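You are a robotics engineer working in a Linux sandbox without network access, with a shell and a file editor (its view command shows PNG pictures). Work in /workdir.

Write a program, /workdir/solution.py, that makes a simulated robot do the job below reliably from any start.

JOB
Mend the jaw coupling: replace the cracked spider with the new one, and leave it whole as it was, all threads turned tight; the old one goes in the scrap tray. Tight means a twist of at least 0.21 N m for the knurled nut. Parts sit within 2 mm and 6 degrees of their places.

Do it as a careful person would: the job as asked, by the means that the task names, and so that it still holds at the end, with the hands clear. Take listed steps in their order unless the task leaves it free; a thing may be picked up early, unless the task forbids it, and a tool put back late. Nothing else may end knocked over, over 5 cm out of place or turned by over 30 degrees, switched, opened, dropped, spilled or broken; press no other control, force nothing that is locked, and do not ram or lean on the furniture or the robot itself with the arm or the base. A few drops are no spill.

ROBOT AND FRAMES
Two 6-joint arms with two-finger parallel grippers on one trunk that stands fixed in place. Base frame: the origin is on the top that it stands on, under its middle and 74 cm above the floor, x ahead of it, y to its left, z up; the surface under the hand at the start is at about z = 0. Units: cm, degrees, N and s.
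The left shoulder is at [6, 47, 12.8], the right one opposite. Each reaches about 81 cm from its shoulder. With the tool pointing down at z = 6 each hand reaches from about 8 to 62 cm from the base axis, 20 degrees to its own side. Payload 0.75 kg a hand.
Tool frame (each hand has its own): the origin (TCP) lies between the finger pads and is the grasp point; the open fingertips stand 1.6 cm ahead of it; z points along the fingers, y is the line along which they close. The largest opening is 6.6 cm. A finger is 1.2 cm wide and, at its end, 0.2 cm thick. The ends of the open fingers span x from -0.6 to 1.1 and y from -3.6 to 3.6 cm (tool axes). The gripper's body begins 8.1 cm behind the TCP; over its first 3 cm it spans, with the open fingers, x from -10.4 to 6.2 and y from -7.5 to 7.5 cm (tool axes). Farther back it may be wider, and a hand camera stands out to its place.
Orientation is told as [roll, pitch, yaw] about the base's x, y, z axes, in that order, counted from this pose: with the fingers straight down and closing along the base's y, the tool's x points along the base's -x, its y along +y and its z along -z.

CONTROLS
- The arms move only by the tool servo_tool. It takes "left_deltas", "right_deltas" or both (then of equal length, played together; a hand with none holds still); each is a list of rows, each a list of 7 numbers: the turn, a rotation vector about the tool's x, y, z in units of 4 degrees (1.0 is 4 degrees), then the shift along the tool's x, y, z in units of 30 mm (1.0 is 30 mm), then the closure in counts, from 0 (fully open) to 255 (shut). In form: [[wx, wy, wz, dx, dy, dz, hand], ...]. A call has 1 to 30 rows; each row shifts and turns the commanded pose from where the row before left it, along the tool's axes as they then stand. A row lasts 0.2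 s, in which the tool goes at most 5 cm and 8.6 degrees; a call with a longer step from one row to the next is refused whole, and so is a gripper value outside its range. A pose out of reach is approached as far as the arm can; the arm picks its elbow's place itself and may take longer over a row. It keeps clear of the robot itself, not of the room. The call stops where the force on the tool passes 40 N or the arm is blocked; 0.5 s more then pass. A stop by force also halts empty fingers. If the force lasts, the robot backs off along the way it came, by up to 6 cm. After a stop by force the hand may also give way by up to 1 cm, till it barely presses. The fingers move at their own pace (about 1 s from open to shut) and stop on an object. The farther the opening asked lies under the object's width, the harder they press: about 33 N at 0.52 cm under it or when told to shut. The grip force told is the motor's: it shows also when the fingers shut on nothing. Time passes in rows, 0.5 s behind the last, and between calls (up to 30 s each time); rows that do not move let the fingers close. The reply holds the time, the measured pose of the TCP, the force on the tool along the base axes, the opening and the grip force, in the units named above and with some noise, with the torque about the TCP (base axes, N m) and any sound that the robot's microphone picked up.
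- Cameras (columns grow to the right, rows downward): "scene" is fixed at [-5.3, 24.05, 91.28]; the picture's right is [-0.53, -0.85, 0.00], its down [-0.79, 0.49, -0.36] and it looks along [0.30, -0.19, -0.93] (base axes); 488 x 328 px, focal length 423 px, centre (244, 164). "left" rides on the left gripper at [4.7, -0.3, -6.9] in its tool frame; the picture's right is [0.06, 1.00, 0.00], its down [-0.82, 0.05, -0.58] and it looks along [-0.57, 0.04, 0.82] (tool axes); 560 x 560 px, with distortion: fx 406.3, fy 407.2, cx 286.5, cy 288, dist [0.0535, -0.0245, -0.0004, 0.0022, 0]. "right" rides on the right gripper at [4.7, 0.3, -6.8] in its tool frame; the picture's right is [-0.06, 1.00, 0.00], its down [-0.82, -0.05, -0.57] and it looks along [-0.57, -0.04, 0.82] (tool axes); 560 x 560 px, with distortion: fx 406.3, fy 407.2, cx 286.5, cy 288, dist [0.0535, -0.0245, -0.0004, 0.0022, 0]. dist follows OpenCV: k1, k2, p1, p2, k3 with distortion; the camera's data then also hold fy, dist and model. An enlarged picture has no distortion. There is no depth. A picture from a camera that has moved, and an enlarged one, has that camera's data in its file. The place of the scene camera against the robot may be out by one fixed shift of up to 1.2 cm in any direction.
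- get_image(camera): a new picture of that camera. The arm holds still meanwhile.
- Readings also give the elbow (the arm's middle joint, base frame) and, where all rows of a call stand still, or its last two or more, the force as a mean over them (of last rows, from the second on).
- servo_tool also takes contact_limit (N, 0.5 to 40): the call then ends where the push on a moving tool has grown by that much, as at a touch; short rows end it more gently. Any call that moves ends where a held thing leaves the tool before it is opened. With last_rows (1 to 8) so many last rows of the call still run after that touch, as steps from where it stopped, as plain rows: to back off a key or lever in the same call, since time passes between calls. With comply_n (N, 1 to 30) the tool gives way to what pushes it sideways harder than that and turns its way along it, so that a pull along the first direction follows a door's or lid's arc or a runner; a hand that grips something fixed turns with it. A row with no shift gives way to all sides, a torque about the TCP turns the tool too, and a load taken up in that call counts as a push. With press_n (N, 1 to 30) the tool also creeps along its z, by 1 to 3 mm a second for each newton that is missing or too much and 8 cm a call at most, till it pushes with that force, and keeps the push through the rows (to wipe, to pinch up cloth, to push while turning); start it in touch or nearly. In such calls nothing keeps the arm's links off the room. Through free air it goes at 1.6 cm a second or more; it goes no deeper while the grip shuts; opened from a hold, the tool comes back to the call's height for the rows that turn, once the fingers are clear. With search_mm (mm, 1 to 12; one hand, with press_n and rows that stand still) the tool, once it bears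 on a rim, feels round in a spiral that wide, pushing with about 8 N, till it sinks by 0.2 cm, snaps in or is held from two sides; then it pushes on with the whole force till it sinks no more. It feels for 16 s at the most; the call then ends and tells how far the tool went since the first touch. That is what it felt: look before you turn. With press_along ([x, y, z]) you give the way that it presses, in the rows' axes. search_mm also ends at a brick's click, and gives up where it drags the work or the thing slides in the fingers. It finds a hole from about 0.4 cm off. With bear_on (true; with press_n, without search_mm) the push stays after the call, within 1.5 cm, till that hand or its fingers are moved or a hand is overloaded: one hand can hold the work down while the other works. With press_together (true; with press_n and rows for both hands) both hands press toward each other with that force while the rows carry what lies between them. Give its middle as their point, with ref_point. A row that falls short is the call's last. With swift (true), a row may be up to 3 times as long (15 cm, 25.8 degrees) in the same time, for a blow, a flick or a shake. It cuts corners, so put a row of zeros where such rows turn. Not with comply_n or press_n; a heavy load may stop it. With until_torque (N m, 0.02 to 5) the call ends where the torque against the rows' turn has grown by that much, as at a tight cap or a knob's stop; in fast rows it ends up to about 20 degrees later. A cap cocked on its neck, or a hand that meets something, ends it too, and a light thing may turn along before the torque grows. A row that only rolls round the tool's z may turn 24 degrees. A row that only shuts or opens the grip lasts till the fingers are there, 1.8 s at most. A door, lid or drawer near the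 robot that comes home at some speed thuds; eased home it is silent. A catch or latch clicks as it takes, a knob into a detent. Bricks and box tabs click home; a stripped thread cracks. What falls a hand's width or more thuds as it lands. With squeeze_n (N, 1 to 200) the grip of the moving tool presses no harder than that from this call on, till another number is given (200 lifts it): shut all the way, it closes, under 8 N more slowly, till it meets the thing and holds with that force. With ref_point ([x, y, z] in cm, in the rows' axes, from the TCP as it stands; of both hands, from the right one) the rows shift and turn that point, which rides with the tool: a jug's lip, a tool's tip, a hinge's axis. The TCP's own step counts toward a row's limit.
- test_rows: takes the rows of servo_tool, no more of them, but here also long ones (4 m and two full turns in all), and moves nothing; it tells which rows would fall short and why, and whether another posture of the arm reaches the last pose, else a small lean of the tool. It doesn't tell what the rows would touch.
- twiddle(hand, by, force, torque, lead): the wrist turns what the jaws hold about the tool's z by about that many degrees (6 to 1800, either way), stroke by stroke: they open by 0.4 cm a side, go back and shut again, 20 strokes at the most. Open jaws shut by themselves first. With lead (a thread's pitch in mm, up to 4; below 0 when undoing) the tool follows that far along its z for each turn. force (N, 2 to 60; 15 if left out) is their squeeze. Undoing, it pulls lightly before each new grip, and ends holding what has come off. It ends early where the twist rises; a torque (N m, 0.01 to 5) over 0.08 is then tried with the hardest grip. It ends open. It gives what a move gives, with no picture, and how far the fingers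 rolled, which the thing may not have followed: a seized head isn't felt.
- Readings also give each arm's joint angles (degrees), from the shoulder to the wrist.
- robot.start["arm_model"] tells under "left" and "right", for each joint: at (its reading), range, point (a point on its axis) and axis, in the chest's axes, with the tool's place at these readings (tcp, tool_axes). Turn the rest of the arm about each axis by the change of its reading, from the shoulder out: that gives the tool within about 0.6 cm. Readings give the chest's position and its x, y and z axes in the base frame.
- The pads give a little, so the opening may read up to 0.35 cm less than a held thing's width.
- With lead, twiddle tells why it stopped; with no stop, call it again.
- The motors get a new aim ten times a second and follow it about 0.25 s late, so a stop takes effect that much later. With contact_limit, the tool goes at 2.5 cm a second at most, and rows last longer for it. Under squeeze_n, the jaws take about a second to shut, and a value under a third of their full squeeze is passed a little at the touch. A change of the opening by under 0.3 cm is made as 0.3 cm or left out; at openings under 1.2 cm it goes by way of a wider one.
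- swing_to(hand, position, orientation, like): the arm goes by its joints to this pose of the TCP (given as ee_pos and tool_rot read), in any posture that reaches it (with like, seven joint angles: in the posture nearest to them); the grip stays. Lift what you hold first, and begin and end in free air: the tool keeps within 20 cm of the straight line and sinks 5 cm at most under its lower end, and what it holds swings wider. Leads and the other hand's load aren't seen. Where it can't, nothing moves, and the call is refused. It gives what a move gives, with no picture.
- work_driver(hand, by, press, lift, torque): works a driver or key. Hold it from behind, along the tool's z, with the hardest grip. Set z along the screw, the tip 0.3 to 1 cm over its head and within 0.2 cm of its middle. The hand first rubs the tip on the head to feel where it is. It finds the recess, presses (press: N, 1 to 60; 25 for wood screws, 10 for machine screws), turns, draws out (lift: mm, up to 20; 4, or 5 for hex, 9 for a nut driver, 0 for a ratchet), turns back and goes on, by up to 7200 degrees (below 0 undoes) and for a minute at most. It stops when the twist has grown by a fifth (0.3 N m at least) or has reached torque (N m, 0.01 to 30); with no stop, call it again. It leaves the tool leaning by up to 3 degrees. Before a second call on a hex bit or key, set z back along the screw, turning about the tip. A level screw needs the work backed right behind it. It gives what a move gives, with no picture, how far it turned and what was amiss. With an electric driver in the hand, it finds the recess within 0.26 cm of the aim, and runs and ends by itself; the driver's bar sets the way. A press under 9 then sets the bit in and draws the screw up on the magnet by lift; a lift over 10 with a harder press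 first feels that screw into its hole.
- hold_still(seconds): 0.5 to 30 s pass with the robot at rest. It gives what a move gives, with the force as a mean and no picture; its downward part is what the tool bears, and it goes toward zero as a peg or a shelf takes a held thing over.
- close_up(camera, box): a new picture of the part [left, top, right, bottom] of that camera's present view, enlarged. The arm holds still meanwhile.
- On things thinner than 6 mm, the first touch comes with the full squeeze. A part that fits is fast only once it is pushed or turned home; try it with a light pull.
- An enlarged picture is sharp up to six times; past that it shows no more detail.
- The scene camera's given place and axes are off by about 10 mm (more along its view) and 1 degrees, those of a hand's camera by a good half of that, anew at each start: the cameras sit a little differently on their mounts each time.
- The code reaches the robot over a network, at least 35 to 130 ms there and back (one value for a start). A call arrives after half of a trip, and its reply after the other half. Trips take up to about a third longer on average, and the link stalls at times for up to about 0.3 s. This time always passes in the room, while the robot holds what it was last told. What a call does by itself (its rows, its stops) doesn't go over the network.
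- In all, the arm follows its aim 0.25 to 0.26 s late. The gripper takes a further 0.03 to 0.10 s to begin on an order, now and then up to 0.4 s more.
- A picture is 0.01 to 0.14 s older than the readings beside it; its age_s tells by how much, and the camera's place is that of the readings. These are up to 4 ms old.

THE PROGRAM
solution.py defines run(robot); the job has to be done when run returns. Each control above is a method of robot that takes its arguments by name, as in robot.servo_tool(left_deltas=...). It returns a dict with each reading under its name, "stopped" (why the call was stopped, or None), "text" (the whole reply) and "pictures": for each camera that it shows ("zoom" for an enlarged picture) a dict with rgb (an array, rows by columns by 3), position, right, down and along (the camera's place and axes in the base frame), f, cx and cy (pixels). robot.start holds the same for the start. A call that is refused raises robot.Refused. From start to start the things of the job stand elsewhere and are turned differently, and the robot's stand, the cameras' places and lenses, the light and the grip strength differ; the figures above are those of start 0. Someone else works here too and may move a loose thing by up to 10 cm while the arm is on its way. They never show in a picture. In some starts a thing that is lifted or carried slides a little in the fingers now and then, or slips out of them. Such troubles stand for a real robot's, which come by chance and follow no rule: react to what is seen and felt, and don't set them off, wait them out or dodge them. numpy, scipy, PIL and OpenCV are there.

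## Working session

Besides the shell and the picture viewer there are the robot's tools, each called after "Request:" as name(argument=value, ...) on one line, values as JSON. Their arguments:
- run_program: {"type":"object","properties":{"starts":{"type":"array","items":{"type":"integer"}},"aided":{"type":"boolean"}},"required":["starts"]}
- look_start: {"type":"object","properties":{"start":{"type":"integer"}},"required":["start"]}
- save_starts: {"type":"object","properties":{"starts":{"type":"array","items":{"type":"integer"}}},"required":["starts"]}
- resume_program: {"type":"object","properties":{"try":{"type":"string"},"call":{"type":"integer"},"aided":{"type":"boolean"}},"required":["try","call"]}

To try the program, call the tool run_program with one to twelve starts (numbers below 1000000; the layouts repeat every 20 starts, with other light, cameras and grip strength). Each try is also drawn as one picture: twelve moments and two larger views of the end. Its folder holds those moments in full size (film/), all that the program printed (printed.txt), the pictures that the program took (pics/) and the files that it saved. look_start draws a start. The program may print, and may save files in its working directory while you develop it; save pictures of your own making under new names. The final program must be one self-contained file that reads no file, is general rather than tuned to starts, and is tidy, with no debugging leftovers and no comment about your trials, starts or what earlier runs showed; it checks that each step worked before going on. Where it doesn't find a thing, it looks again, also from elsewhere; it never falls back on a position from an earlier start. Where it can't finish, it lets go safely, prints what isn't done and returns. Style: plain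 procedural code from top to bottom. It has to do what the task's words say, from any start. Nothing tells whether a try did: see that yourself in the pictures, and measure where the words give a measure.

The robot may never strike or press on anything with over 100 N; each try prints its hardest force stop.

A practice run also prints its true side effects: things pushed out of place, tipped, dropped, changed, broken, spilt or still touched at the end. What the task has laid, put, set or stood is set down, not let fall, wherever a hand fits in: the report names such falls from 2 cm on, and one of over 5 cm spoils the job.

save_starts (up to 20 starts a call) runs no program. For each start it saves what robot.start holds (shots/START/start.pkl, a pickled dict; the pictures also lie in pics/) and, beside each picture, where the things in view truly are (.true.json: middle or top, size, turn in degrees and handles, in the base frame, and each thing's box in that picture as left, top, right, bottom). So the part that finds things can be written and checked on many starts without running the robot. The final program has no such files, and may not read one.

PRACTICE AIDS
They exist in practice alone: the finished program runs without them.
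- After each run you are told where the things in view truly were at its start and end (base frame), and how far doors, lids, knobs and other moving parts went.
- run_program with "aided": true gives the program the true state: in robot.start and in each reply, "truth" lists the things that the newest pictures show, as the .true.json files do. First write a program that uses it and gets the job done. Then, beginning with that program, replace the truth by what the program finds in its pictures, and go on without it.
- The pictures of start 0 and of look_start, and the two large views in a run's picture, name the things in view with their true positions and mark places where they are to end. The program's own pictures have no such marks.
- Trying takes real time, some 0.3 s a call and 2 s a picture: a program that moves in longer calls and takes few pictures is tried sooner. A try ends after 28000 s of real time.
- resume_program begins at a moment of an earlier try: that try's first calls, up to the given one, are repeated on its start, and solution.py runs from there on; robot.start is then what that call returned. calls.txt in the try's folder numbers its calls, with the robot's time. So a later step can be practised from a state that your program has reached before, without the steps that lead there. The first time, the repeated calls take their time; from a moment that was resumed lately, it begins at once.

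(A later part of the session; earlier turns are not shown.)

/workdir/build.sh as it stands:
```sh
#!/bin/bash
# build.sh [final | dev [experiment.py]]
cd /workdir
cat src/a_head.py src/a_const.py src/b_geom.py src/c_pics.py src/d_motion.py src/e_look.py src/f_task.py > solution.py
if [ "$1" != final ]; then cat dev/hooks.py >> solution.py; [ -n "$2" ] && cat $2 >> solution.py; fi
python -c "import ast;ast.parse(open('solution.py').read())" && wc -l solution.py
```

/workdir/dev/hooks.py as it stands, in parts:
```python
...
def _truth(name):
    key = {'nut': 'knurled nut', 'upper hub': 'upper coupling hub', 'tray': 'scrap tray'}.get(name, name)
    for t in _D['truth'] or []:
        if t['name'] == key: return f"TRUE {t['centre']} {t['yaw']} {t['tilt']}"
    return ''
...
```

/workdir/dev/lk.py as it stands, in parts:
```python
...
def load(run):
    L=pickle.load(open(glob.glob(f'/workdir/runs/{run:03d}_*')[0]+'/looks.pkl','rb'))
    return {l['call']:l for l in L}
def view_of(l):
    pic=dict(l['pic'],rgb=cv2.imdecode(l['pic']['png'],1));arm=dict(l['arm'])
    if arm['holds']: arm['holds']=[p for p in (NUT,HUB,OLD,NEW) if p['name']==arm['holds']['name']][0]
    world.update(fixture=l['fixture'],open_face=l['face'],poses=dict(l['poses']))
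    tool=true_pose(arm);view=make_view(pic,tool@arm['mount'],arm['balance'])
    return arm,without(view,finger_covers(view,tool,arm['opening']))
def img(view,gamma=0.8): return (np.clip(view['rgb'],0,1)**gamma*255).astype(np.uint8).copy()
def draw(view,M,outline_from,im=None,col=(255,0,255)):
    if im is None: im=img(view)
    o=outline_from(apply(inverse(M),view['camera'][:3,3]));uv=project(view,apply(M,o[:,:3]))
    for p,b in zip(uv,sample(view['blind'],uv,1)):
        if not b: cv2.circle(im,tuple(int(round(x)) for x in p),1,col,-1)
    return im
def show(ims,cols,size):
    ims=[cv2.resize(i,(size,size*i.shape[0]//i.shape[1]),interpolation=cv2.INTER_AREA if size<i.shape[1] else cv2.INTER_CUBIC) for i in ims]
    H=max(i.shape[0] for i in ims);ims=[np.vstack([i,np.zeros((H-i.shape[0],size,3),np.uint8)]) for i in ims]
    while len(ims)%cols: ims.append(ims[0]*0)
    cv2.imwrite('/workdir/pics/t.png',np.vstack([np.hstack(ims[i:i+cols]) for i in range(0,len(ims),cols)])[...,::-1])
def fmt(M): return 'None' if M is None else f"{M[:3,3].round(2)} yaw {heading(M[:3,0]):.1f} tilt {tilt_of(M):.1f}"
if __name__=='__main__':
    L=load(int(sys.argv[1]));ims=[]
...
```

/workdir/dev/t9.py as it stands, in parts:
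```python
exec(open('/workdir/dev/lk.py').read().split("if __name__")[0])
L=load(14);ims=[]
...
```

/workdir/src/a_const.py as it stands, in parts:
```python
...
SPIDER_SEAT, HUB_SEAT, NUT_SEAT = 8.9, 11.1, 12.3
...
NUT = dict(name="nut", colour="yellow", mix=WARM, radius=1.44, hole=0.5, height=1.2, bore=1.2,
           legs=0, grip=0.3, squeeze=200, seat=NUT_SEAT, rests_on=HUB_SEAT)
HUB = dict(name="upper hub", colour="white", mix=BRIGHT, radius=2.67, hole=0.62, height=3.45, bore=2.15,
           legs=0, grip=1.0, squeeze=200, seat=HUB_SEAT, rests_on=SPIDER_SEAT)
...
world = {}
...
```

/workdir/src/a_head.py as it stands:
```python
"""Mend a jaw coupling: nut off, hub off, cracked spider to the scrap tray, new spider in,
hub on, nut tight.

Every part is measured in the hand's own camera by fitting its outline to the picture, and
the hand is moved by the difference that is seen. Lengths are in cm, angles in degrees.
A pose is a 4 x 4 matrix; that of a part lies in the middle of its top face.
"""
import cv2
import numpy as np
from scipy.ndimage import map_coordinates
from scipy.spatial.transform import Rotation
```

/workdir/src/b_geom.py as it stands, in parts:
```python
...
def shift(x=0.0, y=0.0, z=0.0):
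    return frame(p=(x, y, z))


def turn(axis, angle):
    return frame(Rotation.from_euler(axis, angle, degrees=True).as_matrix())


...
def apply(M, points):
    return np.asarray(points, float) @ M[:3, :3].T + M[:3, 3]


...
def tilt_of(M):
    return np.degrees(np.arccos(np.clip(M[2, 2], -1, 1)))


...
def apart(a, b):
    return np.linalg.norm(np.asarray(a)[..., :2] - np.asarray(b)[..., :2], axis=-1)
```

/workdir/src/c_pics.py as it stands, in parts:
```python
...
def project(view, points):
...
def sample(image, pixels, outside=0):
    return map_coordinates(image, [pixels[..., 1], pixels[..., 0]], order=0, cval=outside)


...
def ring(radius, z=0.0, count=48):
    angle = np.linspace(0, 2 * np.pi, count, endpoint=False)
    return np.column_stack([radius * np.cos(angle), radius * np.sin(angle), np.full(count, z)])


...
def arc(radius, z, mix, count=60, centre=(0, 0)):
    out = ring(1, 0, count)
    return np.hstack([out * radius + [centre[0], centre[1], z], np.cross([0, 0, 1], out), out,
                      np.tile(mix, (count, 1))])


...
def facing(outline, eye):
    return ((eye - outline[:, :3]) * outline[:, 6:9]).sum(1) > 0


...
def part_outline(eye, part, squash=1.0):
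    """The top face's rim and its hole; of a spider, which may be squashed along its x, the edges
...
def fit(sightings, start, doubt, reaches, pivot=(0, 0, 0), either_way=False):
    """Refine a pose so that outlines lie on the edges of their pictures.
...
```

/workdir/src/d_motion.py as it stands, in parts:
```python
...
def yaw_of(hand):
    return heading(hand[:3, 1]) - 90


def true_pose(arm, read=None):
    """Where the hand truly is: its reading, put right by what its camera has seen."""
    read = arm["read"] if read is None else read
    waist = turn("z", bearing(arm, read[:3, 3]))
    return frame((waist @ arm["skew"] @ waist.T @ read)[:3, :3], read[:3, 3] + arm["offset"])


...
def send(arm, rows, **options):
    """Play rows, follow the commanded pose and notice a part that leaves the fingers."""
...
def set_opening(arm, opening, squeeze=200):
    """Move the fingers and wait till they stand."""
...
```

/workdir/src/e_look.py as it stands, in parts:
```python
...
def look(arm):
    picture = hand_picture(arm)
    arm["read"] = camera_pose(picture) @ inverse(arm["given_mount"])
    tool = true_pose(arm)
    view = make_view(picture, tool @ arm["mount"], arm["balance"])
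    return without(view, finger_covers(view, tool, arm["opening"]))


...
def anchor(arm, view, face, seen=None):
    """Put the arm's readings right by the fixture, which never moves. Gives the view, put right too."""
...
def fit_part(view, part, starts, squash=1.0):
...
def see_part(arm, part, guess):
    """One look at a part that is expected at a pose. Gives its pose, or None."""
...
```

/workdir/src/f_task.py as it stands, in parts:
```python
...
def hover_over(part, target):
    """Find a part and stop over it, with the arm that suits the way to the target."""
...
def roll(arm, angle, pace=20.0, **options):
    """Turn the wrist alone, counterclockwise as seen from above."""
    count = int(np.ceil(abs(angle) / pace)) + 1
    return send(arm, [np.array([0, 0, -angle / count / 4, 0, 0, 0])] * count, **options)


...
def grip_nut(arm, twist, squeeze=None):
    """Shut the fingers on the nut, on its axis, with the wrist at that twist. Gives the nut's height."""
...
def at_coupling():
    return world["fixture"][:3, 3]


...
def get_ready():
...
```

```bash
cd /workdir; wc -l runs/014_start3/calls.txt runs/015_start3/calls.txt runs/011_start3/calls.txt; head -3 runs/014_start3/calls.txt; sed -n 316,326p runs/014_start3/calls.txt; tail -9 runs/014_start3/calls.txt; echo; sed -n 316,326p runs/015_start3/calls.txt; tail -12 runs/015_start3/calls.txt; diff <(head -580 runs/014_start3/calls.txt) <(head -580 runs/015_start3/calls.txt) | head -20; ls runs/015_start3
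```

```text
  587 runs/014_start3/calls.txt
  588 runs/015_start3/calls.txt
  559 runs/011_start3/calls.txt
 1734 total
1 3.4 s servo_tool
2 4.2 s servo_tool
3 5.5 s servo_tool
316 381.4 s servo_tool
317 382.4 s servo_tool
318 382.5 s get_image
319 383.8 s servo_tool
320 386.0 s servo_tool
321 387.0 s servo_tool
322 387.1 s get_image
323 388.0 s servo_tool
324 388.1 s get_image
325 389.4 s servo_tool
326 390.6 s servo_tool
579 627.6 s servo_tool
580 627.7 s get_image
581 629.2 s servo_tool
582 630.0 s servo_tool
583 630.9 s servo_tool
584 631.7 s servo_tool
585 632.9 s servo_tool
586 635.2 s servo_tool
587 635.3 s get_image

316 381.4 s servo_tool
317 382.4 s servo_tool
318 382.5 s get_image
319 383.8 s servo_tool
320 386.0 s servo_tool
321 387.0 s servo_tool
322 387.1 s get_image
323 388.0 s servo_tool
324 388.1 s get_image
325 389.4 s servo_tool
326 390.6 s servo_tool
577 625.9 s servo_tool
578 627.1 s servo_tool
579 627.9 s servo_tool
580 628.0 s get_image
581 629.4 s servo_tool
582 632.0 s servo_tool
583 634.2 s servo_tool
584 635.2 s servo_tool
585 636.2 s servo_tool
586 637.6 s servo_tool
587 640.0 s servo_tool
588 640.1 s get_image
349,371c349,371
< 349 408.7 s servo_tool
< 350 409.5 s servo_tool
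< 351 410.3 s servo_tool
< 352 411.1 s servo_tool
< 353 411.9 s servo_tool
< 354 414.3 s servo_tool
< 355 415.2 s servo_tool
< 356 415.3 s get_image
< 357 416.5 s servo_tool
< 358 416.6 s get_image
< 359 418.1 s servo_tool
< 360 419.3 s servo_tool
< 361 419.4 s get_image
< 362 420.2 s servo_tool
< 363 421.2 s servo_tool
< 364 422.0 s servo_tool
< 365 422.8 s servo_tool
< 366 423.6 s servo_tool
< 367 424.4 s servo_tool
calls.txt
ckpt_588.pkl
film
film.png
looks.pkl
pics
printed.txt
solution.py
```

View /workdir/runs/015_start3/film.png

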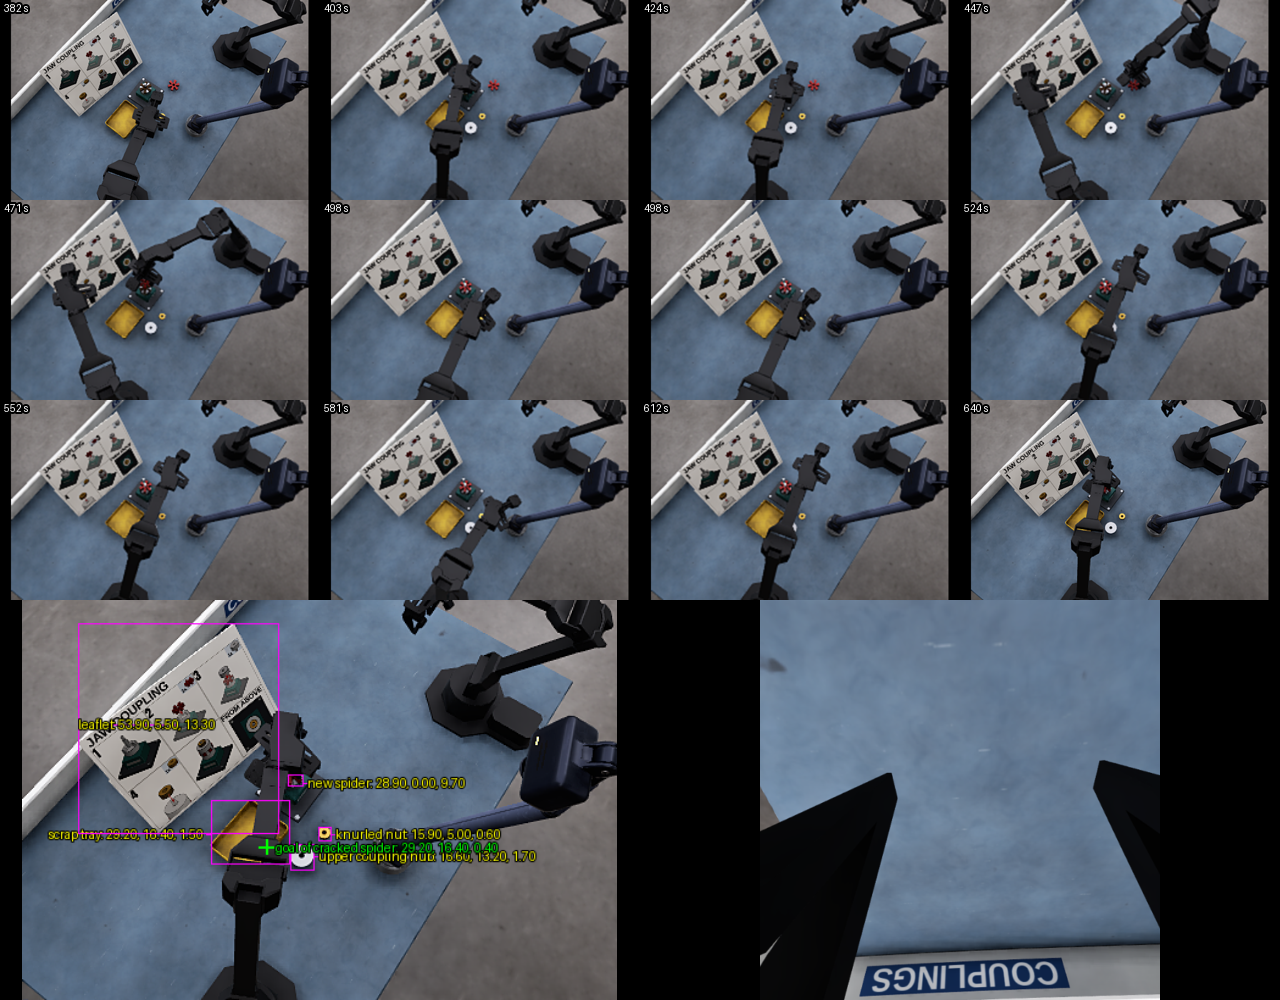

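```bash
cd /workdir && cat > dev/x4.py <<'E'
def _experiment(robot):
    world.update(robot=robot, arms=[], poses={})
    get_ready();world['open_face']=HUB_SEAT
    arm,M=hover_over(NUT,at_coupling());s=arm['side']
    def steps(n,d):
      for k in range(n):
        r=send(arm,[np.array([0,0,d/4,0,0,0])]+[np.zeros(6)]*2)
        print(k,arm['joints'][6],r[s+'_torque'],r[s+'_opening'],r['stopped'],[l for l in r['text'].split('\n') if 'ound' in l or 'eard' in l or 'crack' in l],end=' ')
        if k%3==0: look(arm);print(_truth('nut'))
        else: print()
    grip_nut(arm,-150);steps(12,-2);roll(arm,200)
    for _ in range(3):
        height = grip_nut(arm, 150, 10)
        reply = roll(arm, -300, pace=12, until_torque=0.1);look(arm);print(_truth('nut'),reply['text'][:300])
        if reply["stopped"]: break
    grip_nut(arm, 100)
    steps(30,2);steps(12,8)
    set_opening(arm,5);see_part(arm,NUT,world['poses']['nut'])
E
./build.sh dev dev/x4.py
```

```text
1366 solution.py
```

Request:
run_program(starts=[0,1], aided=true)

```text
start 0: the program ran to its end; ended at 94 s after 77 calls; force stops 0; side effects: none; picture: runs/016_start0/film.png
truly, at the start (base frame, cm): new spider middle [21.5, -6.6, 0.8], turned 156.0 degrees; upper coupling hub middle [29.0, 5.0, 9.4], turned -90.0 degrees; knurled nut middle [29.0, 5.0, 11.7], turned -90.0 degrees; cracked spider middle [29.0, 5.0, 8.2], turned -90.0 degrees; scrap top [25.7, 23.2, 0.4], turned -53.0 degrees; scrap tray middle [25.7, 23.2, 1.5], turned -53.0 degrees; leaflet middle [53.0, 9.4, 13.3], turned -103.0 degrees
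truly, at the end (base frame, cm): new spider middle [21.5, -6.6, 0.8], turned 156.0 degrees; upper coupling hub middle [29.0, 5.0, 9.4], turned -90.0 degrees; knurled nut middle [29.0, 5.0, 11.8], turned 133.0 degrees; cracked spider middle [29.0, 5.0, 8.2], turned -90.0 degrees; scrap top [25.7, 23.2, 0.4], turned -53.0 degrees; scrap tray middle [25.7, 23.2, 1.5], turned -53.0 degrees; leaflet middle [53.0, 9.4, 13.3], turned -103.0 degrees
 tilt 0.0')
[21 29s]  fit_fixture -> q 0.97/10 [28.84  5.51 12.59] yaw 0.3 tilt 1.3
[21 29s] meet_fixture -> (True, [0.32, 0.51, 0.11], [0.4, 1.3, -1.3])
[24 34s] see_tray -> [26.2  22.67  0.  ] yaw 127.5 tilt 0.0 0.99 TRUE [25.7, 23.2, 1.5] -53.0 0
[34 48s] see_tray -> [26.51 24.19  0.  ] yaw 127.5 tilt 0.0 0.99 TRUE [25.7, 23.2, 1.5] -53.0 0
[36 50s] see_tray -> [26.39 24.11  0.  ] yaw 127.5 tilt 0.0 0.78 TRUE [25.7, 23.2, 1.5] -53.0 0
[36 50s] survey -> ({'tray': '[26.51 24.19  0.  ] yaw 127.5 tilt 0.0', 'new spider': '[20.27 -5.73  1.5 ] yaw 0.0 tilt 0.0'}, 664)
[36 50s] hover_over nut
[39 54s]  fit_fixture -> q 0.99/1 [29.23  5.85 12.58] yaw -0.9 tilt 0.2
[39 54s]  see_part -> nut q 0.84/1 [29.14  5.85 12.29] yaw -0.9 tilt 0.5 TRUE [29.0, 5.0, 11.7] -90.0 0
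[39 54s] hover_over -> left yaw -76 lean 0
[43 58s] settle -> n=4 [ 0.12 -0.03 -0.1 ] [-0.5 -0.5  0.4]
[47 62s] climb -> True n=4 to [29.14  5.85 13.09] at [29.2   5.93 12.95]
[50 65s] fit_fixture -> q 0.98/1 [29.09  5.64 12.69] yaw -1.0 tilt 0.4
[50 65s] see_part -> nut q 0.62/25 [29.17  5.83 12.31] yaw -0.9 tilt 2.9 TRUE [29.0, 5.0, 11.7] -90.0 0
[55 70s] settle -> n=5 [-0.04 -0.04 -0.01] [ 0.1 -0.3  0.3]
0 -148.7 [-0.15, 0.1, -0.12] 2.82 None [] TRUE [29.0, 5.0, 11.7] -88.0 0
1 -146.9 [-0.15, 0.09, -0.11] 2.82 None [] 
2 -144.8 [-0.18, 0.07, -0.14] 2.82 None [] 
3 -142.9 [-0.19, 0.07, -0.1] 2.82 None [] TRUE [29.0, 5.0, 11.7] -83.0 0
4 -140.7 [-0.21, 0.08, -0.09] 2.82 None [] 
5 -138.9 [-0.09, 0.12, -0.08] 2.82 None [] 
6 -136.7 [-0.12, 0.08, -0.08] 2.82 None [] TRUE [29.0, 5.0, 11.7] -76.0 0
7 -134.8 [-0.1, 0.1, -0.09] 2.82 None [] 
8 -132.8 [-0.05, 0.13, -0.06] 2.82 None [] 
9 -130.7 [0.0, 0.06, -0.09] 2.82 None [] TRUE [29.0, 5.0, 11.7] -70.0 0
10 -128.5 [-0.19, 0.11, -0.08] 2.82 None [] 
11 -126.5 [-0.26, 0.01, -0.09] 2.82 None [] 
[74 90s] roll -> 200 q6 73.1 op 2.82 T [-0.08, 0.13, 0.0] F [-2.8, 5.2, 4.1] at [28.91  6.04 13.02]
[77 94s] fit_fixture -> q 0.91/1 [29.02  5.89 12.57] yaw -0.8 tilt 0.1
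[77 94s] see_part -> nut q 0.65/22 None TRUE [29.0, 5.0, 11.8] 133.0 0
Traceback (most recent call last):
  File "solution.py", line 1334, in run
    try: (globals().get('_experiment') or _run0)(robot)
         ~~~~~~~~~~~~~~~~~~~~~~~~~~~~~~~~~~~~~~~^^^^^^^
  File "solution.py", line 1361, in _experiment
    height = grip_nut(arm, 150, 10)
  File "solution.py", line 1161, in grip_nut
    raise Mishap("the nut is not on the stud")
<run_path>.Mishap: the nut is not on the stud

[77 94s] end; cpu 2

start 1: the program ran to its end; ended at 171 s after 149 calls; force stops 2, the hardest at 48 N; side effects: wc nut is still touched; picture: runs/016_start1/film.png
truly, at the start (base frame, cm): new spider middle [19.8, -20.6, 0.8], turned 111.0 degrees; upper coupling hub middle [34.0, -5.0, 9.4], turned -90.0 degrees; knurled nut middle [34.0, -5.0, 11.7], turned -90.0 degrees; cracked spider middle [34.0, -5.0, 8.2], turned -90.0 degrees; scrap top [30.7, 17.1, 0.4], turned -59.0 degrees; scrap tray middle [30.7, 17.1, 1.5], turned -59.0 degrees; leaflet middle [57.0, -5.9, 13.3], turned -108.0 degrees
truly, at the end (base frame, cm): new spider middle [19.8, -20.6, 0.8], turned 111.0 degrees; upper coupling hub middle [34.0, -5.0, 9.4], turned -90.0 degrees; knurled nut middle [34.0, -5.0, 11.7], turned -111.0 degrees; cracked spider middle [34.0, -5.0, 8.1], turned -90.0 degrees; scrap top [30.7, 17.1, 0.4], turned -59.0 degrees; leaflet middle [57.0, -5.9, 13.3], turned -108.0 degrees; scrap tray middle [30.7, 17.1, 1.5], turned -59.0 degrees
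 0.18, 0.19] 2.76 None [] TRUE [34.0, -5.0, 11.7] -101.0 0
16 -66.2 [-0.12, 0.1, 0.25] 2.72 None [] 
17 -64.3 [-0.04, -0.02, 0.29] 2.72 None [] 
18 -62.5 [0.04, -0.08, 0.39] 2.72 None [] TRUE [34.0, -5.0, 11.7] -101.0 0
19 -60.7 [0.06, -0.15, 0.42] 2.68 None [] 
20 -57.9 [-0.01, -0.13, 0.23] 2.64 None [] 
21 -56.8 [-0.15, 0.03, 0.4] 2.64 None [] TRUE [34.0, -5.0, 11.7] -101.0 0
22 -54.9 [-0.12, 0.04, 0.59] 2.64 None [] 
23 -53.2 [-0.1, -0.03, 0.65] 2.64 None [] 
24 -51.0 [0.0, 0.17, 0.75] 2.64 None [] TRUE [34.0, -5.0, 11.7] -106.0 0
25 -49.6 [-0.02, 0.05, 0.81] 2.64 None [] 
26 -47.8 [0.0, 0.06, 0.9] 2.64 None [] 
27 -45.6 [-0.24, 0.17, 1.01] 2.64 None [] TRUE [34.0, -5.0, 11.7] -111.0 0
28 -42.6 [-0.01, 0.08, 0.46] 2.56 None [] 
29 -41.1 [-0.12, 0.07, 0.54] 2.52 None [] 
0 -32.5 [-0.05, 0.08, 0.3] 2.32 None [] TRUE [34.0, -5.0, 11.7] -111.0 0
1 -24.8 [-0.09, 0.17, 0.43] 2.08 None [] 
2 -16.6 [-0.24, -0.08, 0.29] 1.68 None [] 
3 -8.6 [-0.21, 0.09, 0.28] 1.2 None [] TRUE [34.0, -5.0, 11.7] -111.0 0
[136 159s] !! servo_tool stopped in row 3 (right hand): the force on the tool passed its limit at 46 N (the readings are from after the stop); the commanded pose is now the measured one ['stops so far: 1, the hardest at 46 N', 'stopped in row 3 (right hand): the force on the tool passed its limit at 46 N (the readings are from after the stop); the commanded pose is now the measured one']
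4 -2.4 [-0.03, 0.01, -0.06] 0.0 stopped in row 3 (right hand): the force on the tool passed its limit at 46 N (the readings are from after the stop); the commanded pose is now the measured one [] 
5 5.4 [-0.09, 0.06, 0.0] 0.0 None [] 
6 13.1 [-0.03, 0.03, 0.04] 0.0 None [] TRUE [34.0, -5.0, 11.7] -111.0 0
7 21.2 [-0.09, 0.02, 0.05] 0.0 None [] 
8 29.2 [0.04, 0.0, 0.08] 0.0 None [] 
9 37.3 [0.06, 0.04, 0.04] 0.0 None [] TRUE [34.0, -5.0, 11.7] -111.0 0
10 45.2 [0.01, 0.0, 0.08] 0.0 None [] 
11 53.4 [0.0, 0.05, -0.01] 0.0 None [] 
[146 169s] !! servo_tool stopped in row 1 (right hand): the force on the tool passed its limit at 48 N (the readings are from after the stop); the commanded pose is now the measured one ['stops so far: 2, the hardest at 48 N', 'stopped in row 1 (right hand): the force on the tool passed its limit at 48 N (the readings are from after the stop); the commanded pose is now the measured one']
[149 171s] fit_fixture -> q 0.88/1 [33.51 -4.29 12.5 ] yaw 2.1 tilt 0.3
[149 171s] see_part -> nut q 0.46/50 None TRUE [34.0, -5.0, 11.7] -111.0 0
[149 171s] end; cpu 3
```

```bash
cd /workdir; cut -c1-330 runs/016_start1/printed.txt | sed -n 1,75p; cat > dev/t10.py <<'E'
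exec(open('/workdir/dev/lk.py').read().split("if __name__")[0])
L=pickle.load(open('/workdir/runs/016_start0/looks.pkl','rb'));M=pickle.load(open('/workdir/runs/016_start1/looks.pkl','rb'))
ls=[l for l in L if l['call'] in (50,77)]+[M[-14],M[-6],M[-4],M[-3]]
ims=[]
for l in ls:
    im=img(view_of(l)[1]);cv2.putText(im,str(l['call']),(5,25),0,0.9,(255,0,255),2);ims.append(im)
show(ims,3,420)
E
rm -f pics/t.png; python dev/t10.py
```

```text
[6 7s] calibrate_camera -> ('right', 'q 1.00/1', [0.007, 0.0, -0.01, 0.021, 0.683, 0.237])
[12 15s] calibrate_camera -> ('left', 'q 1.00/1', [-0.006, -0.0, -0.007, -0.403, 0.552, -0.029])
[13 15s] meet_fixture ('right', '[32.65 -8.38  4.29] yaw 0.0 tilt 0.0')
[16 19s]  fit_fixture -> q 1.00/10 [33.72 -4.33 12.57] yaw 2.1 tilt 1.6
[16 19s] meet_fixture -> (True, [0.24, 0.14, 0.24], [0.7, 1.5, -0.0])
[16 19s] meet_fixture ('left', '[33.76 -4.31  0.  ] yaw 2.1 tilt 0.0')
[21 28s]  fit_fixture -> q 0.97/14 [34.04 -5.13 12.71] yaw -2.6 tilt 0.9
[21 28s] meet_fixture -> (True, [-0.62, 0.68, -0.12], [-0.9, -0.1, 4.7])
[24 34s] see_tray -> [31.31 14.17  0.  ] yaw 120.0 tilt 0.0 0.98 TRUE [30.7, 17.1, 1.5] -59.0 0
[34 47s] see_tray -> [30.62 18.78  0.  ] yaw 120.0 tilt 0.0 0.99 TRUE [30.7, 17.1, 1.5] -59.0 0
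[36 49s] see_tray -> [30.38 18.1   0.  ] yaw 120.0 tilt 0.0 0.95 TRUE [30.7, 17.1, 1.5] -59.0 0
[36 49s] survey -> ({'tray': '[30.62 18.78  0.  ] yaw 120.0 tilt 0.0', 'new spider': '[ 19.49 -19.79   1.5 ] yaw 0.0 tilt 0.0'}, 446)
[36 49s] hover_over nut
[41 58s]  fit_fixture -> q 0.93/1 [34.01 -4.46 12.66] yaw 2.2 tilt 0.5
[41 58s]  see_part -> nut q 0.74/25 [33.76 -4.3  12.31] yaw 2.1 tilt 1.4 TRUE [34.0, -5.0, 11.7] -90.0 0
[41 58s] hover_over -> right yaw 57 lean 2
[45 63s] settle -> n=4 [0.01 0.   0.09] [ 0.3 -0.3  0.2]
[48 66s] climb -> True n=3 to [33.76 -4.31 13.11] at [33.76 -4.37 12.97]
[51 69s] fit_fixture -> q 0.94/1 [33.81 -4.24 12.59] yaw 1.8 tilt 0.1
[51 69s] see_part -> nut q 0.81/1 [33.74 -4.4  12.25] yaw 2.1 tilt 1.2 TRUE [34.0, -5.0, 11.7] -90.0 0
[52 70s] settle -> n=1 [0.05 0.05 0.07] [ 0.2 -0.2  0.3]
0 149.7 [0.0, -0.11, -0.15] 2.88 None [] TRUE [34.0, -5.0, 11.7] -89.0 0
1 147.5 [-0.04, -0.21, -0.09] 2.88 None [] 
2 145.9 [0.03, 0.14, -0.11] 2.88 None [] 
3 143.1 [-0.06, -0.26, -0.08] 2.88 None [] TRUE [34.0, -5.0, 11.7] -83.0 0
4 141.7 [0.08, 0.12, -0.09] 2.8 None [] 
5 139.3 [0.1, -0.19, -0.1] 2.8 None [] 
6 137.3 [-0.07, -0.27, -0.06] 2.8 None [] TRUE [34.0, -5.0, 11.7] -82.0 0
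7 135.3 [0.01, -0.34, -0.06] 2.8 None [] 
8 133.4 [0.12, -0.09, -0.08] 2.8 None [] 
9 131.1 [-0.05, -0.22, -0.06] 2.8 None [] TRUE [34.0, -5.0, 11.7] -75.0 0
10 129.0 [0.01, -0.32, -0.1] 2.8 None [] 
11 127.2 [0.0, -0.33, -0.04] 2.8 None [] 
[71 91s] roll -> 200 q6 -72.3 op 2.8 T [-0.02, -0.2, -0.08] F [-1.5, -1.9, 4.2] at [33.73 -4.33 12.91]
[74 94s] fit_fixture -> q 0.97/1 [33.83 -4.34 12.58] yaw 2.4 tilt 0.1
[74 94s] see_part -> nut q 0.69/11 [33.76 -4.32 12.38] yaw 2.1 tilt 2.1 TRUE [34.0, -5.0, 11.8] 128.0 0
[77 96s] settle -> n=3 [-0.02 -0.01 -0.08] [-0.2 -0.   0. ]
[80 106s] !! servo_tool stopped in row 22 (right hand): the torque grew by the amount asked; the commanded pose is now the measured one ['stopped in row 22 (right hand): the torque grew by the amount asked; the commanded pose is now the measured one']
[80 106s] roll -> -300 q6 87.7 op 2.88 T [0.02, 0.06, -0.11] F [0.9, 1.5, -0.3] at [33.34 -4.15 13.16]
TRUE [34.0, -5.0, 11.7] -90.0 0 time: 106.0
left_ee_pos: [24.56, 42.49, 24.01]
left_tool_rot: [1.0, 0.3, -4.5]
left_ft_force: [-0.2, -0.9, -0.2]
left_torque: [0.01, 0.0, 0.0]
left_opening: 6.6
left_finger_force: 0.1
left_joint angles: [14.6, -31.6, 0.0, 116.8, -0.9, 95.3, 10.0]
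left_elbow: [-4.3, 49.72, 41.5]
right_ee_pos: [33.48,
[84 110s] fit_fixture -> q 0.96/1 [33.76 -4.33 12.64] yaw 1.9 tilt 0.1
[84 110s] see_part -> nut q 0.64/25 [33.76 -4.3  12.29] yaw 2.1 tilt 2.1 TRUE [34.0, -5.0, 11.7] -90.0 0
[87 113s] settle -> n=3 [-0.06 -0.03 -0.09] [-0.1  0.3 -0. ]
0 -98.1 [0.02, -0.02, 0.21] 2.8 None [] TRUE [34.0, -5.0, 11.7] -91.0 0
1 -96.3 [0.06, 0.03, 0.18] 2.8 None [] 
2 -94.0 [0.09, 0.01, 0.25] 2.8 None [] 
3 -92.3 [0.05, 0.0, 0.24] 2.8 None [] TRUE [34.0, -5.0, 11.7] -95.0 0
4 -90.3 [-0.13, -0.03, 0.29] 2.8 None [] 
5 -88.4 [-0.07, -0.04, 0.33] 2.8 None [] 
6 -86.6 [-0.09, -0.02, 0.33] 2.8 None [] TRUE [34.0, -5.0, 11.7] -98.0 0
7 -84.8 [-0.04, -0.03, 0.35] 2.8 None [] 
8 -82.9 [-0.05, -0.08, 0.39] 2.8 None [] 
9 -80.7 [-0.04, -0.08, 0.44] 2.8 None [] TRUE [34.0, -5.0, 11.7] -100.0 0
10 -78.8 [-0.16, 0.12, 0.44] 2.8 None [] 
11 -76.7 [-0.04, -0.05, 0.41] 2.84 None [] 
12 -74.7 [0.05, -0.1, 0.4] 2.84 None [] TRUE [34.0, -5.0, 11.7] -101.0 0
13 -72.3 [0.0, -0.12, 0.13] 2.8 None [] 
14 -70.4 [-0.07, 0.01, 0.25] 2.8 None [] 
15 -68.1 [-0.25, 0.18, 0.19] 2.76 None [] TRUE [34.0, -5.0, 11.7] -101.0 0
16 -66.2 [-0.12, 0.1, 0.25] 2.72 None [] 
17 -64.3 [-0.04, -0.02, 0.29] 2.72 None [] 
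18 -62.5 [0.04, -0.08, 0.39] 2.72 None [] TRUE [34.0, -5.0, 11.7] -101.0 0
19 -60.7 [0.06, -0.15, 0.42] 2.68 None [] 
20 -57.9 [-0.01, -0.13, 0.23] 2.64 None [] 
21 -56.8 [-0.15, 0.03, 0.4] 2.64 None [] TRUE [34.0, -5.0, 11.7] -101.0 0
22 -54.9 [-0.12, 0.04, 0.59] 2.64 None [] 
```

View /workdir/pics/t.png

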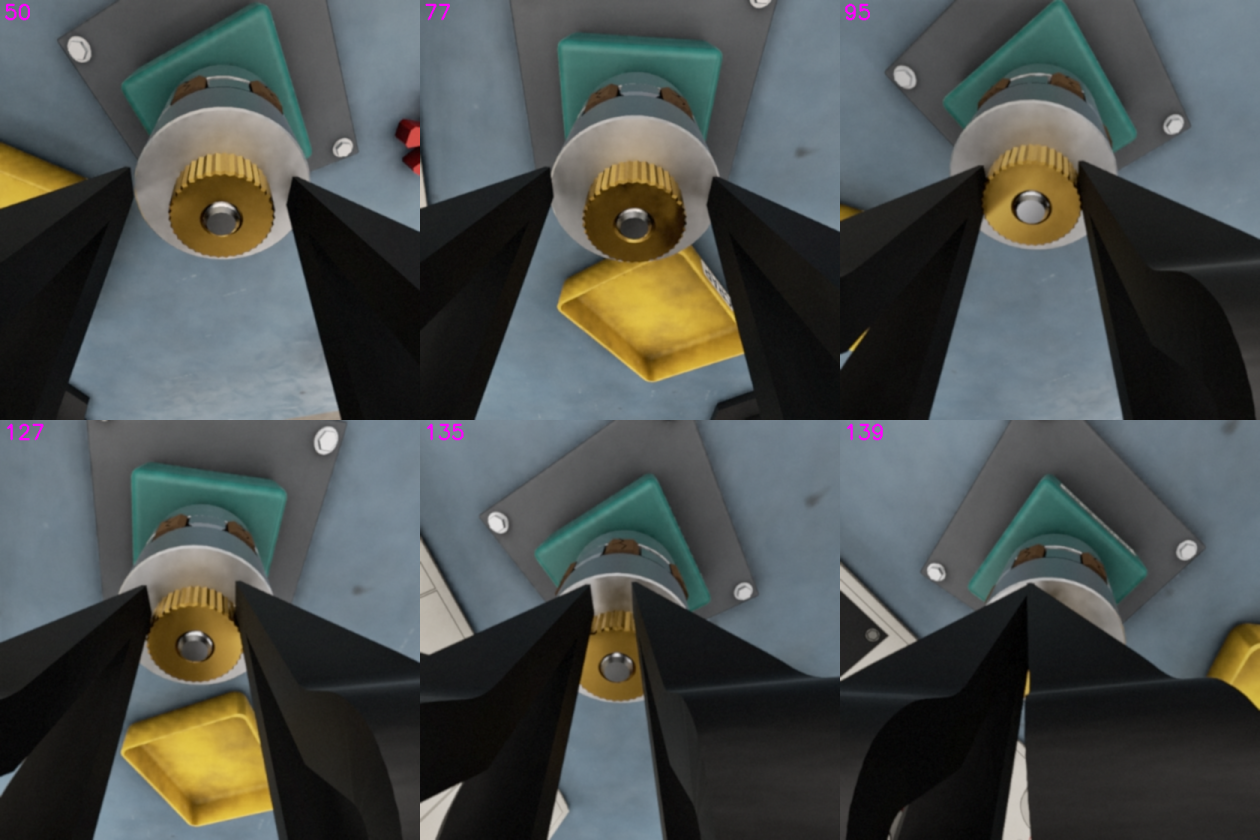

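```bash
cd /workdir && cat > dev/t11.py <<'E'
exec(open('/workdir/dev/lk.py').read().split("if __name__")[0])
D=[]
for r in ('011_start3','014_start3','016_start0','016_start1'):
    for l in pickle.load(open(f'/workdir/runs/{r}/looks.pkl','rb')):
        tr=[t for t in l['truth'] if t['name']=='knurled nut']
        if not tr or l['fixture'] is None or l['face']!=HUB_SEAT or l['arm']['opening']<2.7: continue
        if r=='016_start1' and l['call']>104 : continue
        arm,v=view_of(l);t=tr[0]
        f=[x for x in l['truth'] if x['name']=='upper coupling hub']
        if not f or f[0]['centre'][2]<9 or apart(t['centre'],f[0]['centre'])>0.5 or t['tilt']>1: continue
        v=anchor(arm,v,HUB_SEAT)
        if arm['opening']<3: v['blind']*=0
        g=shift(*(world['fixture'][:2,3]+np.subtract(t['centre'],f[0]['centre'])[:2]),t['centre'][2]+0.6)
        if np.linalg.norm(v['camera'][:3,3]-g[:3,3])>18: continue
        D.append((r,l['call'],v,g,yaw_of(true_pose(arm))))
pickle.dump(D,open('/workdir/dev/nutset.pkl','wb'));print(len(D))
for r,c,v,g,y in D[::3]:
    px=project(v,apply(g,ring(1.0)));h=np.array([sample(v['hsv'][...,k],px) for k in range(3)])
    print(r,c,np.percentile(h,[10,50,90],axis=1).T.round(2).tolist())
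E
python dev/t11.py
```

```text
50
011_start3 39 [[39.45, 41.68, 43.05], [0.66, 0.69, 0.72], [0.85, 0.94, 1.0]]
011_start3 68 [[35.35, 36.63, 37.22], [0.86, 0.87, 0.9], [0.23, 0.3, 0.34]]
011_start3 93 [[39.63, 42.47, 43.14], [0.66, 0.68, 0.72], [0.73, 0.82, 0.85]]
011_start3 119 [[35.07, 36.45, 37.06], [0.85, 0.87, 0.92], [0.21, 0.31, 0.36]]
011_start3 154 [[39.44, 41.95, 43.0], [0.67, 0.69, 0.72], [0.7, 0.79, 0.83]]
011_start3 175 [[39.66, 42.08, 42.68], [0.67, 0.68, 0.72], [0.73, 0.81, 0.83]]
011_start3 201 [[34.96, 36.38, 37.09], [0.86, 0.88, 0.91], [0.2, 0.25, 0.32]]
011_start3 224 [[39.69, 41.75, 42.54], [0.67, 0.68, 0.71], [0.79, 0.87, 0.89]]
014_start3 561 [[37.05, 39.49, 42.97], [0.66, 0.72, 0.76], [0.63, 0.79, 0.93]]
014_start3 573 [[37.05, 39.55, 42.96], [0.66, 0.71, 0.75], [0.69, 0.86, 1.0]]
016_start0 39 [[40.63, 43.39, 45.14], [0.6, 0.66, 0.71], [0.74, 0.84, 0.93]]
016_start0 63 [[36.45, 36.82, 37.39], [0.77, 0.8, 0.86], [0.34, 0.44, 0.57]]
016_start0 77 [[34.18, 35.89, 36.46], [0.89, 0.91, 0.93], [0.17, 0.22, 0.25]]
016_start1 56 [[38.51, 39.93, 44.19], [0.65, 0.72, 0.74], [0.58, 0.66, 0.77]]
016_start1 68 [[37.76, 41.69, 45.89], [0.61, 0.7, 0.77], [0.5, 0.69, 0.82]]
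016_start1 84 [[37.35, 37.84, 39.06], [0.73, 0.76, 0.79], [0.45, 0.51, 0.6]]
016_start1 99 [[37.43, 38.88, 42.12], [0.68, 0.74, 0.77], [0.47, 0.56, 0.69]]
```

```bash
cd /workdir && cat > dev/t12.py <<'E'
exec(open('/workdir/dev/lk.py').read().split("if __name__")[0])
D=pickle.load(open('/workdir/dev/nutset.pkl','rb'))
def chroma(v):
    rgb=v['rgb'];c=(rgb[...,0]-rgb[...,2])/(rgb.sum(2)+0.05)
    return dict(v,rgb=np.dstack([np.clip(c,-0.1,CL),0*c,0*c]).astype(np.float32))
def sil(eye,r,foot,hole,top=0.0):
    rim=arc(r,-top,np.array([1.,0,0]),90);near=facing(rim,eye);rim[near,2]=-foot
    return np.vstack([rim]+([arc(hole,0,np.array([-1.,0,0]),20)] if hole else []))
rng=np.random.default_rng(0)
def ev(name,vf,of,either=False,tilt=3):
    out=[]
    for r,c,v,g,y in D:
        W=turn('z',y)[:3,:3];s=shift(*rng.normal(0,0.1,3))@g
        M,q=fit([(vf(v),of)],s,(tilt,.01,1),(14,7,3.5,2.5,2),either_way=either)
        out.append(np.r_[q,W.T@(M[:3,3]-g[:3,3]),np.degrees(W.T@M[:3,2])[:2]])
    o=np.array(out);print(name,'mean',o.mean(0).round(2),'std',o.std(0).round(2),'qmin',np.sort(o[:,0])[:4].round(2),'max',np.abs(o[:,1:]).max(0).round(2));return o
ev('top',lambda v:v,lambda e:part_outline(e,NUT))
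ev('top1',lambda v:v,lambda e:part_outline(e,NUT),tilt=1)
for CL in (0.18,0.25,0.6):
  for r,foot,hole,top in ((1.44,1.15,0,0),(1.46,1.12,0,0.06),(1.46,1.12,0.45,0.06),(1.46,1.12,0.52,0.06)):
    o=ev(f'sil {CL} {r} {foot} {hole}',chroma,lambda e:sil(e,r,foot,hole,top))
E
python dev/t12.py
```

```text
top mean [ 0.71 -0.01 -0.01  0.03 -0.59 -0.35] std [0.12 0.11 0.02 0.12 1.45 0.76] qmin [0.39 0.4  0.48 0.53] max [0.55 0.1  0.58 6.5  2.07]
top1 mean [ 0.72  0.01 -0.01 -0.   -0.1  -0.07] std [0.11 0.06 0.02 0.1  0.44 0.2 ] qmin [0.43 0.5  0.54 0.55] max [0.15 0.04 0.63 0.93 0.66]
sil 0.18 1.44 1.15 0 mean [ 0.9  -0.1  -0.01  0.19 -0.32 -0.27] std [0.09 0.04 0.01 0.04 1.17 0.58] qmin [0.7  0.71 0.74 0.76] max [0.19 0.03 0.29 2.52 1.52]
sil 0.18 1.46 1.12 0 mean [ 0.9  -0.08 -0.    0.18 -0.98 -0.19] std [0.09 0.03 0.01 0.03 0.79 0.69] qmin [0.7  0.7  0.71 0.76] max [0.14 0.03 0.29 2.53 1.9 ]
sil 0.18 1.46 1.12 0.45 mean [ 0.81 -0.11 -0.    0.17 -2.6  -0.13] std [0.09 0.04 0.02 0.04 1.75 0.87] qmin [0.61 0.61 0.64 0.65] max [0.2  0.04 0.27 5.85 1.83]
sil 0.18 1.46 1.12 0.52 mean [ 0.79 -0.08 -0.01  0.18 -1.03 -0.38] std [0.08 0.04 0.01 0.03 1.38 0.53] qmin [0.58 0.62 0.63 0.65] max [0.18 0.05 0.3  4.91 1.38]
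sil 0.25 1.44 1.15 0 mean [ 0.92 -0.05 -0.01  0.12  0.02 -0.29] std [0.07 0.05 0.01 0.04 1.39 0.84] qmin [0.71 0.74 0.79 0.79] max [0.15 0.03 0.23 2.86 2.44]
sil 0.25 1.46 1.12 0 mean [ 0.92 -0.04 -0.    0.1  -0.76 -0.14] std [0.08 0.04 0.01 0.04 1.04 0.71] qmin [0.71 0.76 0.76 0.78] max [0.12 0.03 0.25 2.98 1.92]
sil 0.25 1.46 1.12 0.45 mean [ 0.82 -0.06 -0.    0.1  -2.   -0.26] std [0.08 0.05 0.01 0.04 2.23 0.85] qmin [0.62 0.64 0.65 0.65] max [0.17 0.04 0.18 6.33 1.93]
sil 0.25 1.46 1.12 0.52 mean [ 0.82 -0.04 -0.01  0.1  -1.13 -0.35] std [0.07 0.05 0.01 0.04 1.61 0.54] qmin [0.58 0.68 0.68 0.71] max [0.16 0.06 0.23 5.19 1.39]
sil 0.6 1.44 1.15 0 mean [ 0.87  0.03  0.   -0.02  0.23 -0.05] std [0.12 0.17 0.02 0.29 1.27 0.72] qmin [0.53 0.54 0.54 0.56] max [0.63 0.09 1.03 2.58 2.  ]
sil 0.6 1.46 1.12 0 mean [ 0.85  0.07  0.   -0.07 -0.4  -0.05] std [0.13 0.2  0.02 0.33 1.41 0.55] qmin [0.54 0.54 0.54 0.56] max [0.66 0.09 0.99 3.48 1.08]
sil 0.6 1.46 1.12 0.45 mean [ 0.78  0.03  0.   -0.01 -1.03 -0.14] std [0.11 0.21 0.04 0.28 1.7  0.76] qmin [0.46 0.48 0.5  0.5 ] max [0.92 0.19 1.17 4.9  1.81]
sil 0.6 1.46 1.12 0.52 mean [ 0.84 -0.02 -0.    0.04 -1.63 -0.06] std [0.07 0.09 0.02 0.13 1.73 0.7 ] qmin [0.47 0.74 0.75 0.76] max [0.5  0.08 0.78 5.86 2.13]
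```

```bash
cd /workdir && cat > dev/t13.py <<'E'
exec(open('/workdir/dev/t12.py').read().split("ev('top',")[0])
for CL in (0.25,0.3):
  for r,foot,top,t in ((1.48,1.12,0.06,3),(1.48,1.12,0.06,1.5),(1.48,1.1,0.1,1.5),(1.47,1.15,0.04,1.5)):
    o=ev(f'sil {CL} {r} {foot} {top} {t}',chroma,lambda e:sil(e,r,foot,0,top),tilt=t)
L={**load(11),**load(14)};ims=[]
for c in (257,274,303,436,451,462,488,509):
    l=(load(11) if c<318 else L)[c]
    arm,v=view_of(l);v['blind']*=0
    g=true_pose(arm)@arm['in_hand'] if arm['holds'] else l['poses'][HUB['name']]
    qs=[]
    for h in (0.55,0.62,0.68):
        HUB['hole']=h;M=fit_part(v,HUB,[g,shift(z=.4)@g,shift(z=-.4)@g]);M,q=fit([(v,lambda e:part_outline(e,HUB))],M,(3,.01,1),(3,2,2));qs.append((round(float(q),2),M[:3,3].round(2).tolist(),round(float(tilt_of(M)),1)))
    print(c,qs);HUB['hole']=0.62
    p=project(v,M[:3,3])[0].astype(int);h=160;im=draw(v,M,lambda e:part_outline(e,HUB))
    im=cv2.copyMakeBorder(im,200,200,200,200,0);ims.append(im[p[1]+200-h:p[1]+200+h,p[0]+200-h:p[0]+200+h].copy())
show(ims,4,330)
E
rm -f pics/t.png; python dev/t13.py
```

```text
sil 0.25 1.48 1.12 0.06 3 mean [ 0.91  0.02 -0.   -0.01 -0.9  -0.14] std [0.08 0.04 0.01 0.05 0.99 0.69] qmin [0.71 0.73 0.77 0.77] max [0.08 0.04 0.13 3.04 1.84]
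sil 0.25 1.48 1.12 0.06 1.5 mean [ 0.9   0.03 -0.   -0.01 -0.32 -0.11] std [0.09 0.03 0.01 0.05 0.31 0.33] qmin [0.72 0.73 0.73 0.77] max [0.09 0.04 0.16 1.03 0.77]
sil 0.25 1.48 1.1 0.1 1.5 mean [ 0.89  0.01  0.    0.06 -0.51 -0.04] std [0.1  0.03 0.01 0.05 0.24 0.33] qmin [0.71 0.72 0.72 0.73] max [0.09 0.04 0.23 1.4  0.63]
sil 0.25 1.47 1.15 0.04 1.5 mean [ 0.91  0.02 -0.    0.01 -0.16 -0.16] std [0.08 0.03 0.01 0.04 0.42 0.28] qmin [0.71 0.72 0.76 0.77] max [0.07 0.03 0.15 1.01 0.71]
sil 0.3 1.48 1.12 0.06 3 mean [ 0.91  0.04 -0.   -0.03 -0.84 -0.12] std [0.07 0.04 0.02 0.05 1.07 0.71] qmin [0.7  0.77 0.77 0.79] max [0.09 0.04 0.14 3.56 1.7 ]
sil 0.3 1.48 1.12 0.06 1.5 mean [ 0.9   0.04  0.   -0.03 -0.3  -0.08] std [0.07 0.03 0.02 0.05 0.32 0.33] qmin [0.7  0.76 0.76 0.77] max [0.1  0.04 0.14 1.11 0.75]
sil 0.3 1.48 1.1 0.1 1.5 mean [ 0.88  0.02  0.    0.04 -0.46 -0.03] std [0.08 0.03 0.01 0.05 0.25 0.3 ] qmin [0.68 0.76 0.76 0.77] max [0.08 0.04 0.21 1.15 0.6 ]
sil 0.3 1.47 1.15 0.04 1.5 mean [ 0.9   0.04 -0.   -0.01 -0.15 -0.09] std [0.07 0.03 0.01 0.05 0.41 0.29] qmin [0.72 0.72 0.74 0.76] max [0.09 0.03 0.13 1.07 0.88]
257 [(0.85, [29.32, 0.64, 11.02], 0.3), (0.81, [29.32, 0.64, 11.01], 0.3), (0.91, [29.32, 0.64, 11.02], 0.3)]
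274 [(0.88, [29.4, 0.63, 11.04], 0.1), (0.86, [29.4, 0.63, 11.04], 0.1), (0.88, [29.4, 0.63, 11.04], 0.1)]
303 [(0.8, [17.12, 14.02, 8.31], 0.7), (0.72, [17.13, 14.05, 8.35], 0.7), (0.81, [17.12, 14.02, 8.31], 0.7)]
436 [(0.88, [17.05, 13.91, 3.59], 0.4), (0.81, [17.05, 13.91, 3.59], 0.4), (0.96, [17.05, 13.91, 3.59], 0.4)]
451 [(0.76, [29.25, 0.69, 18.29], 0.4), (0.74, [29.25, 0.69, 18.29], 0.4), (0.78, [29.25, 0.69, 18.29], 0.4)]
462 [(0.8, [29.39, 0.72, 15.21], 0.6), (0.77, [29.39, 0.72, 15.21], 0.6), (0.82, [29.39, 0.72, 15.21], 0.6)]
488 [(0.76, [29.38, 0.75, 12.4], 1.1), (0.85, [29.37, 0.75, 12.39], 1.1), (0.79, [29.43, 0.7, 12.37], 0.3)]
509 [(0.84, [29.37, 0.68, 11.04], 0.5), (0.83, [29.37, 0.68, 11.04], 0.5), (0.94, [29.37, 0.68, 11.04], 0.5)]
```

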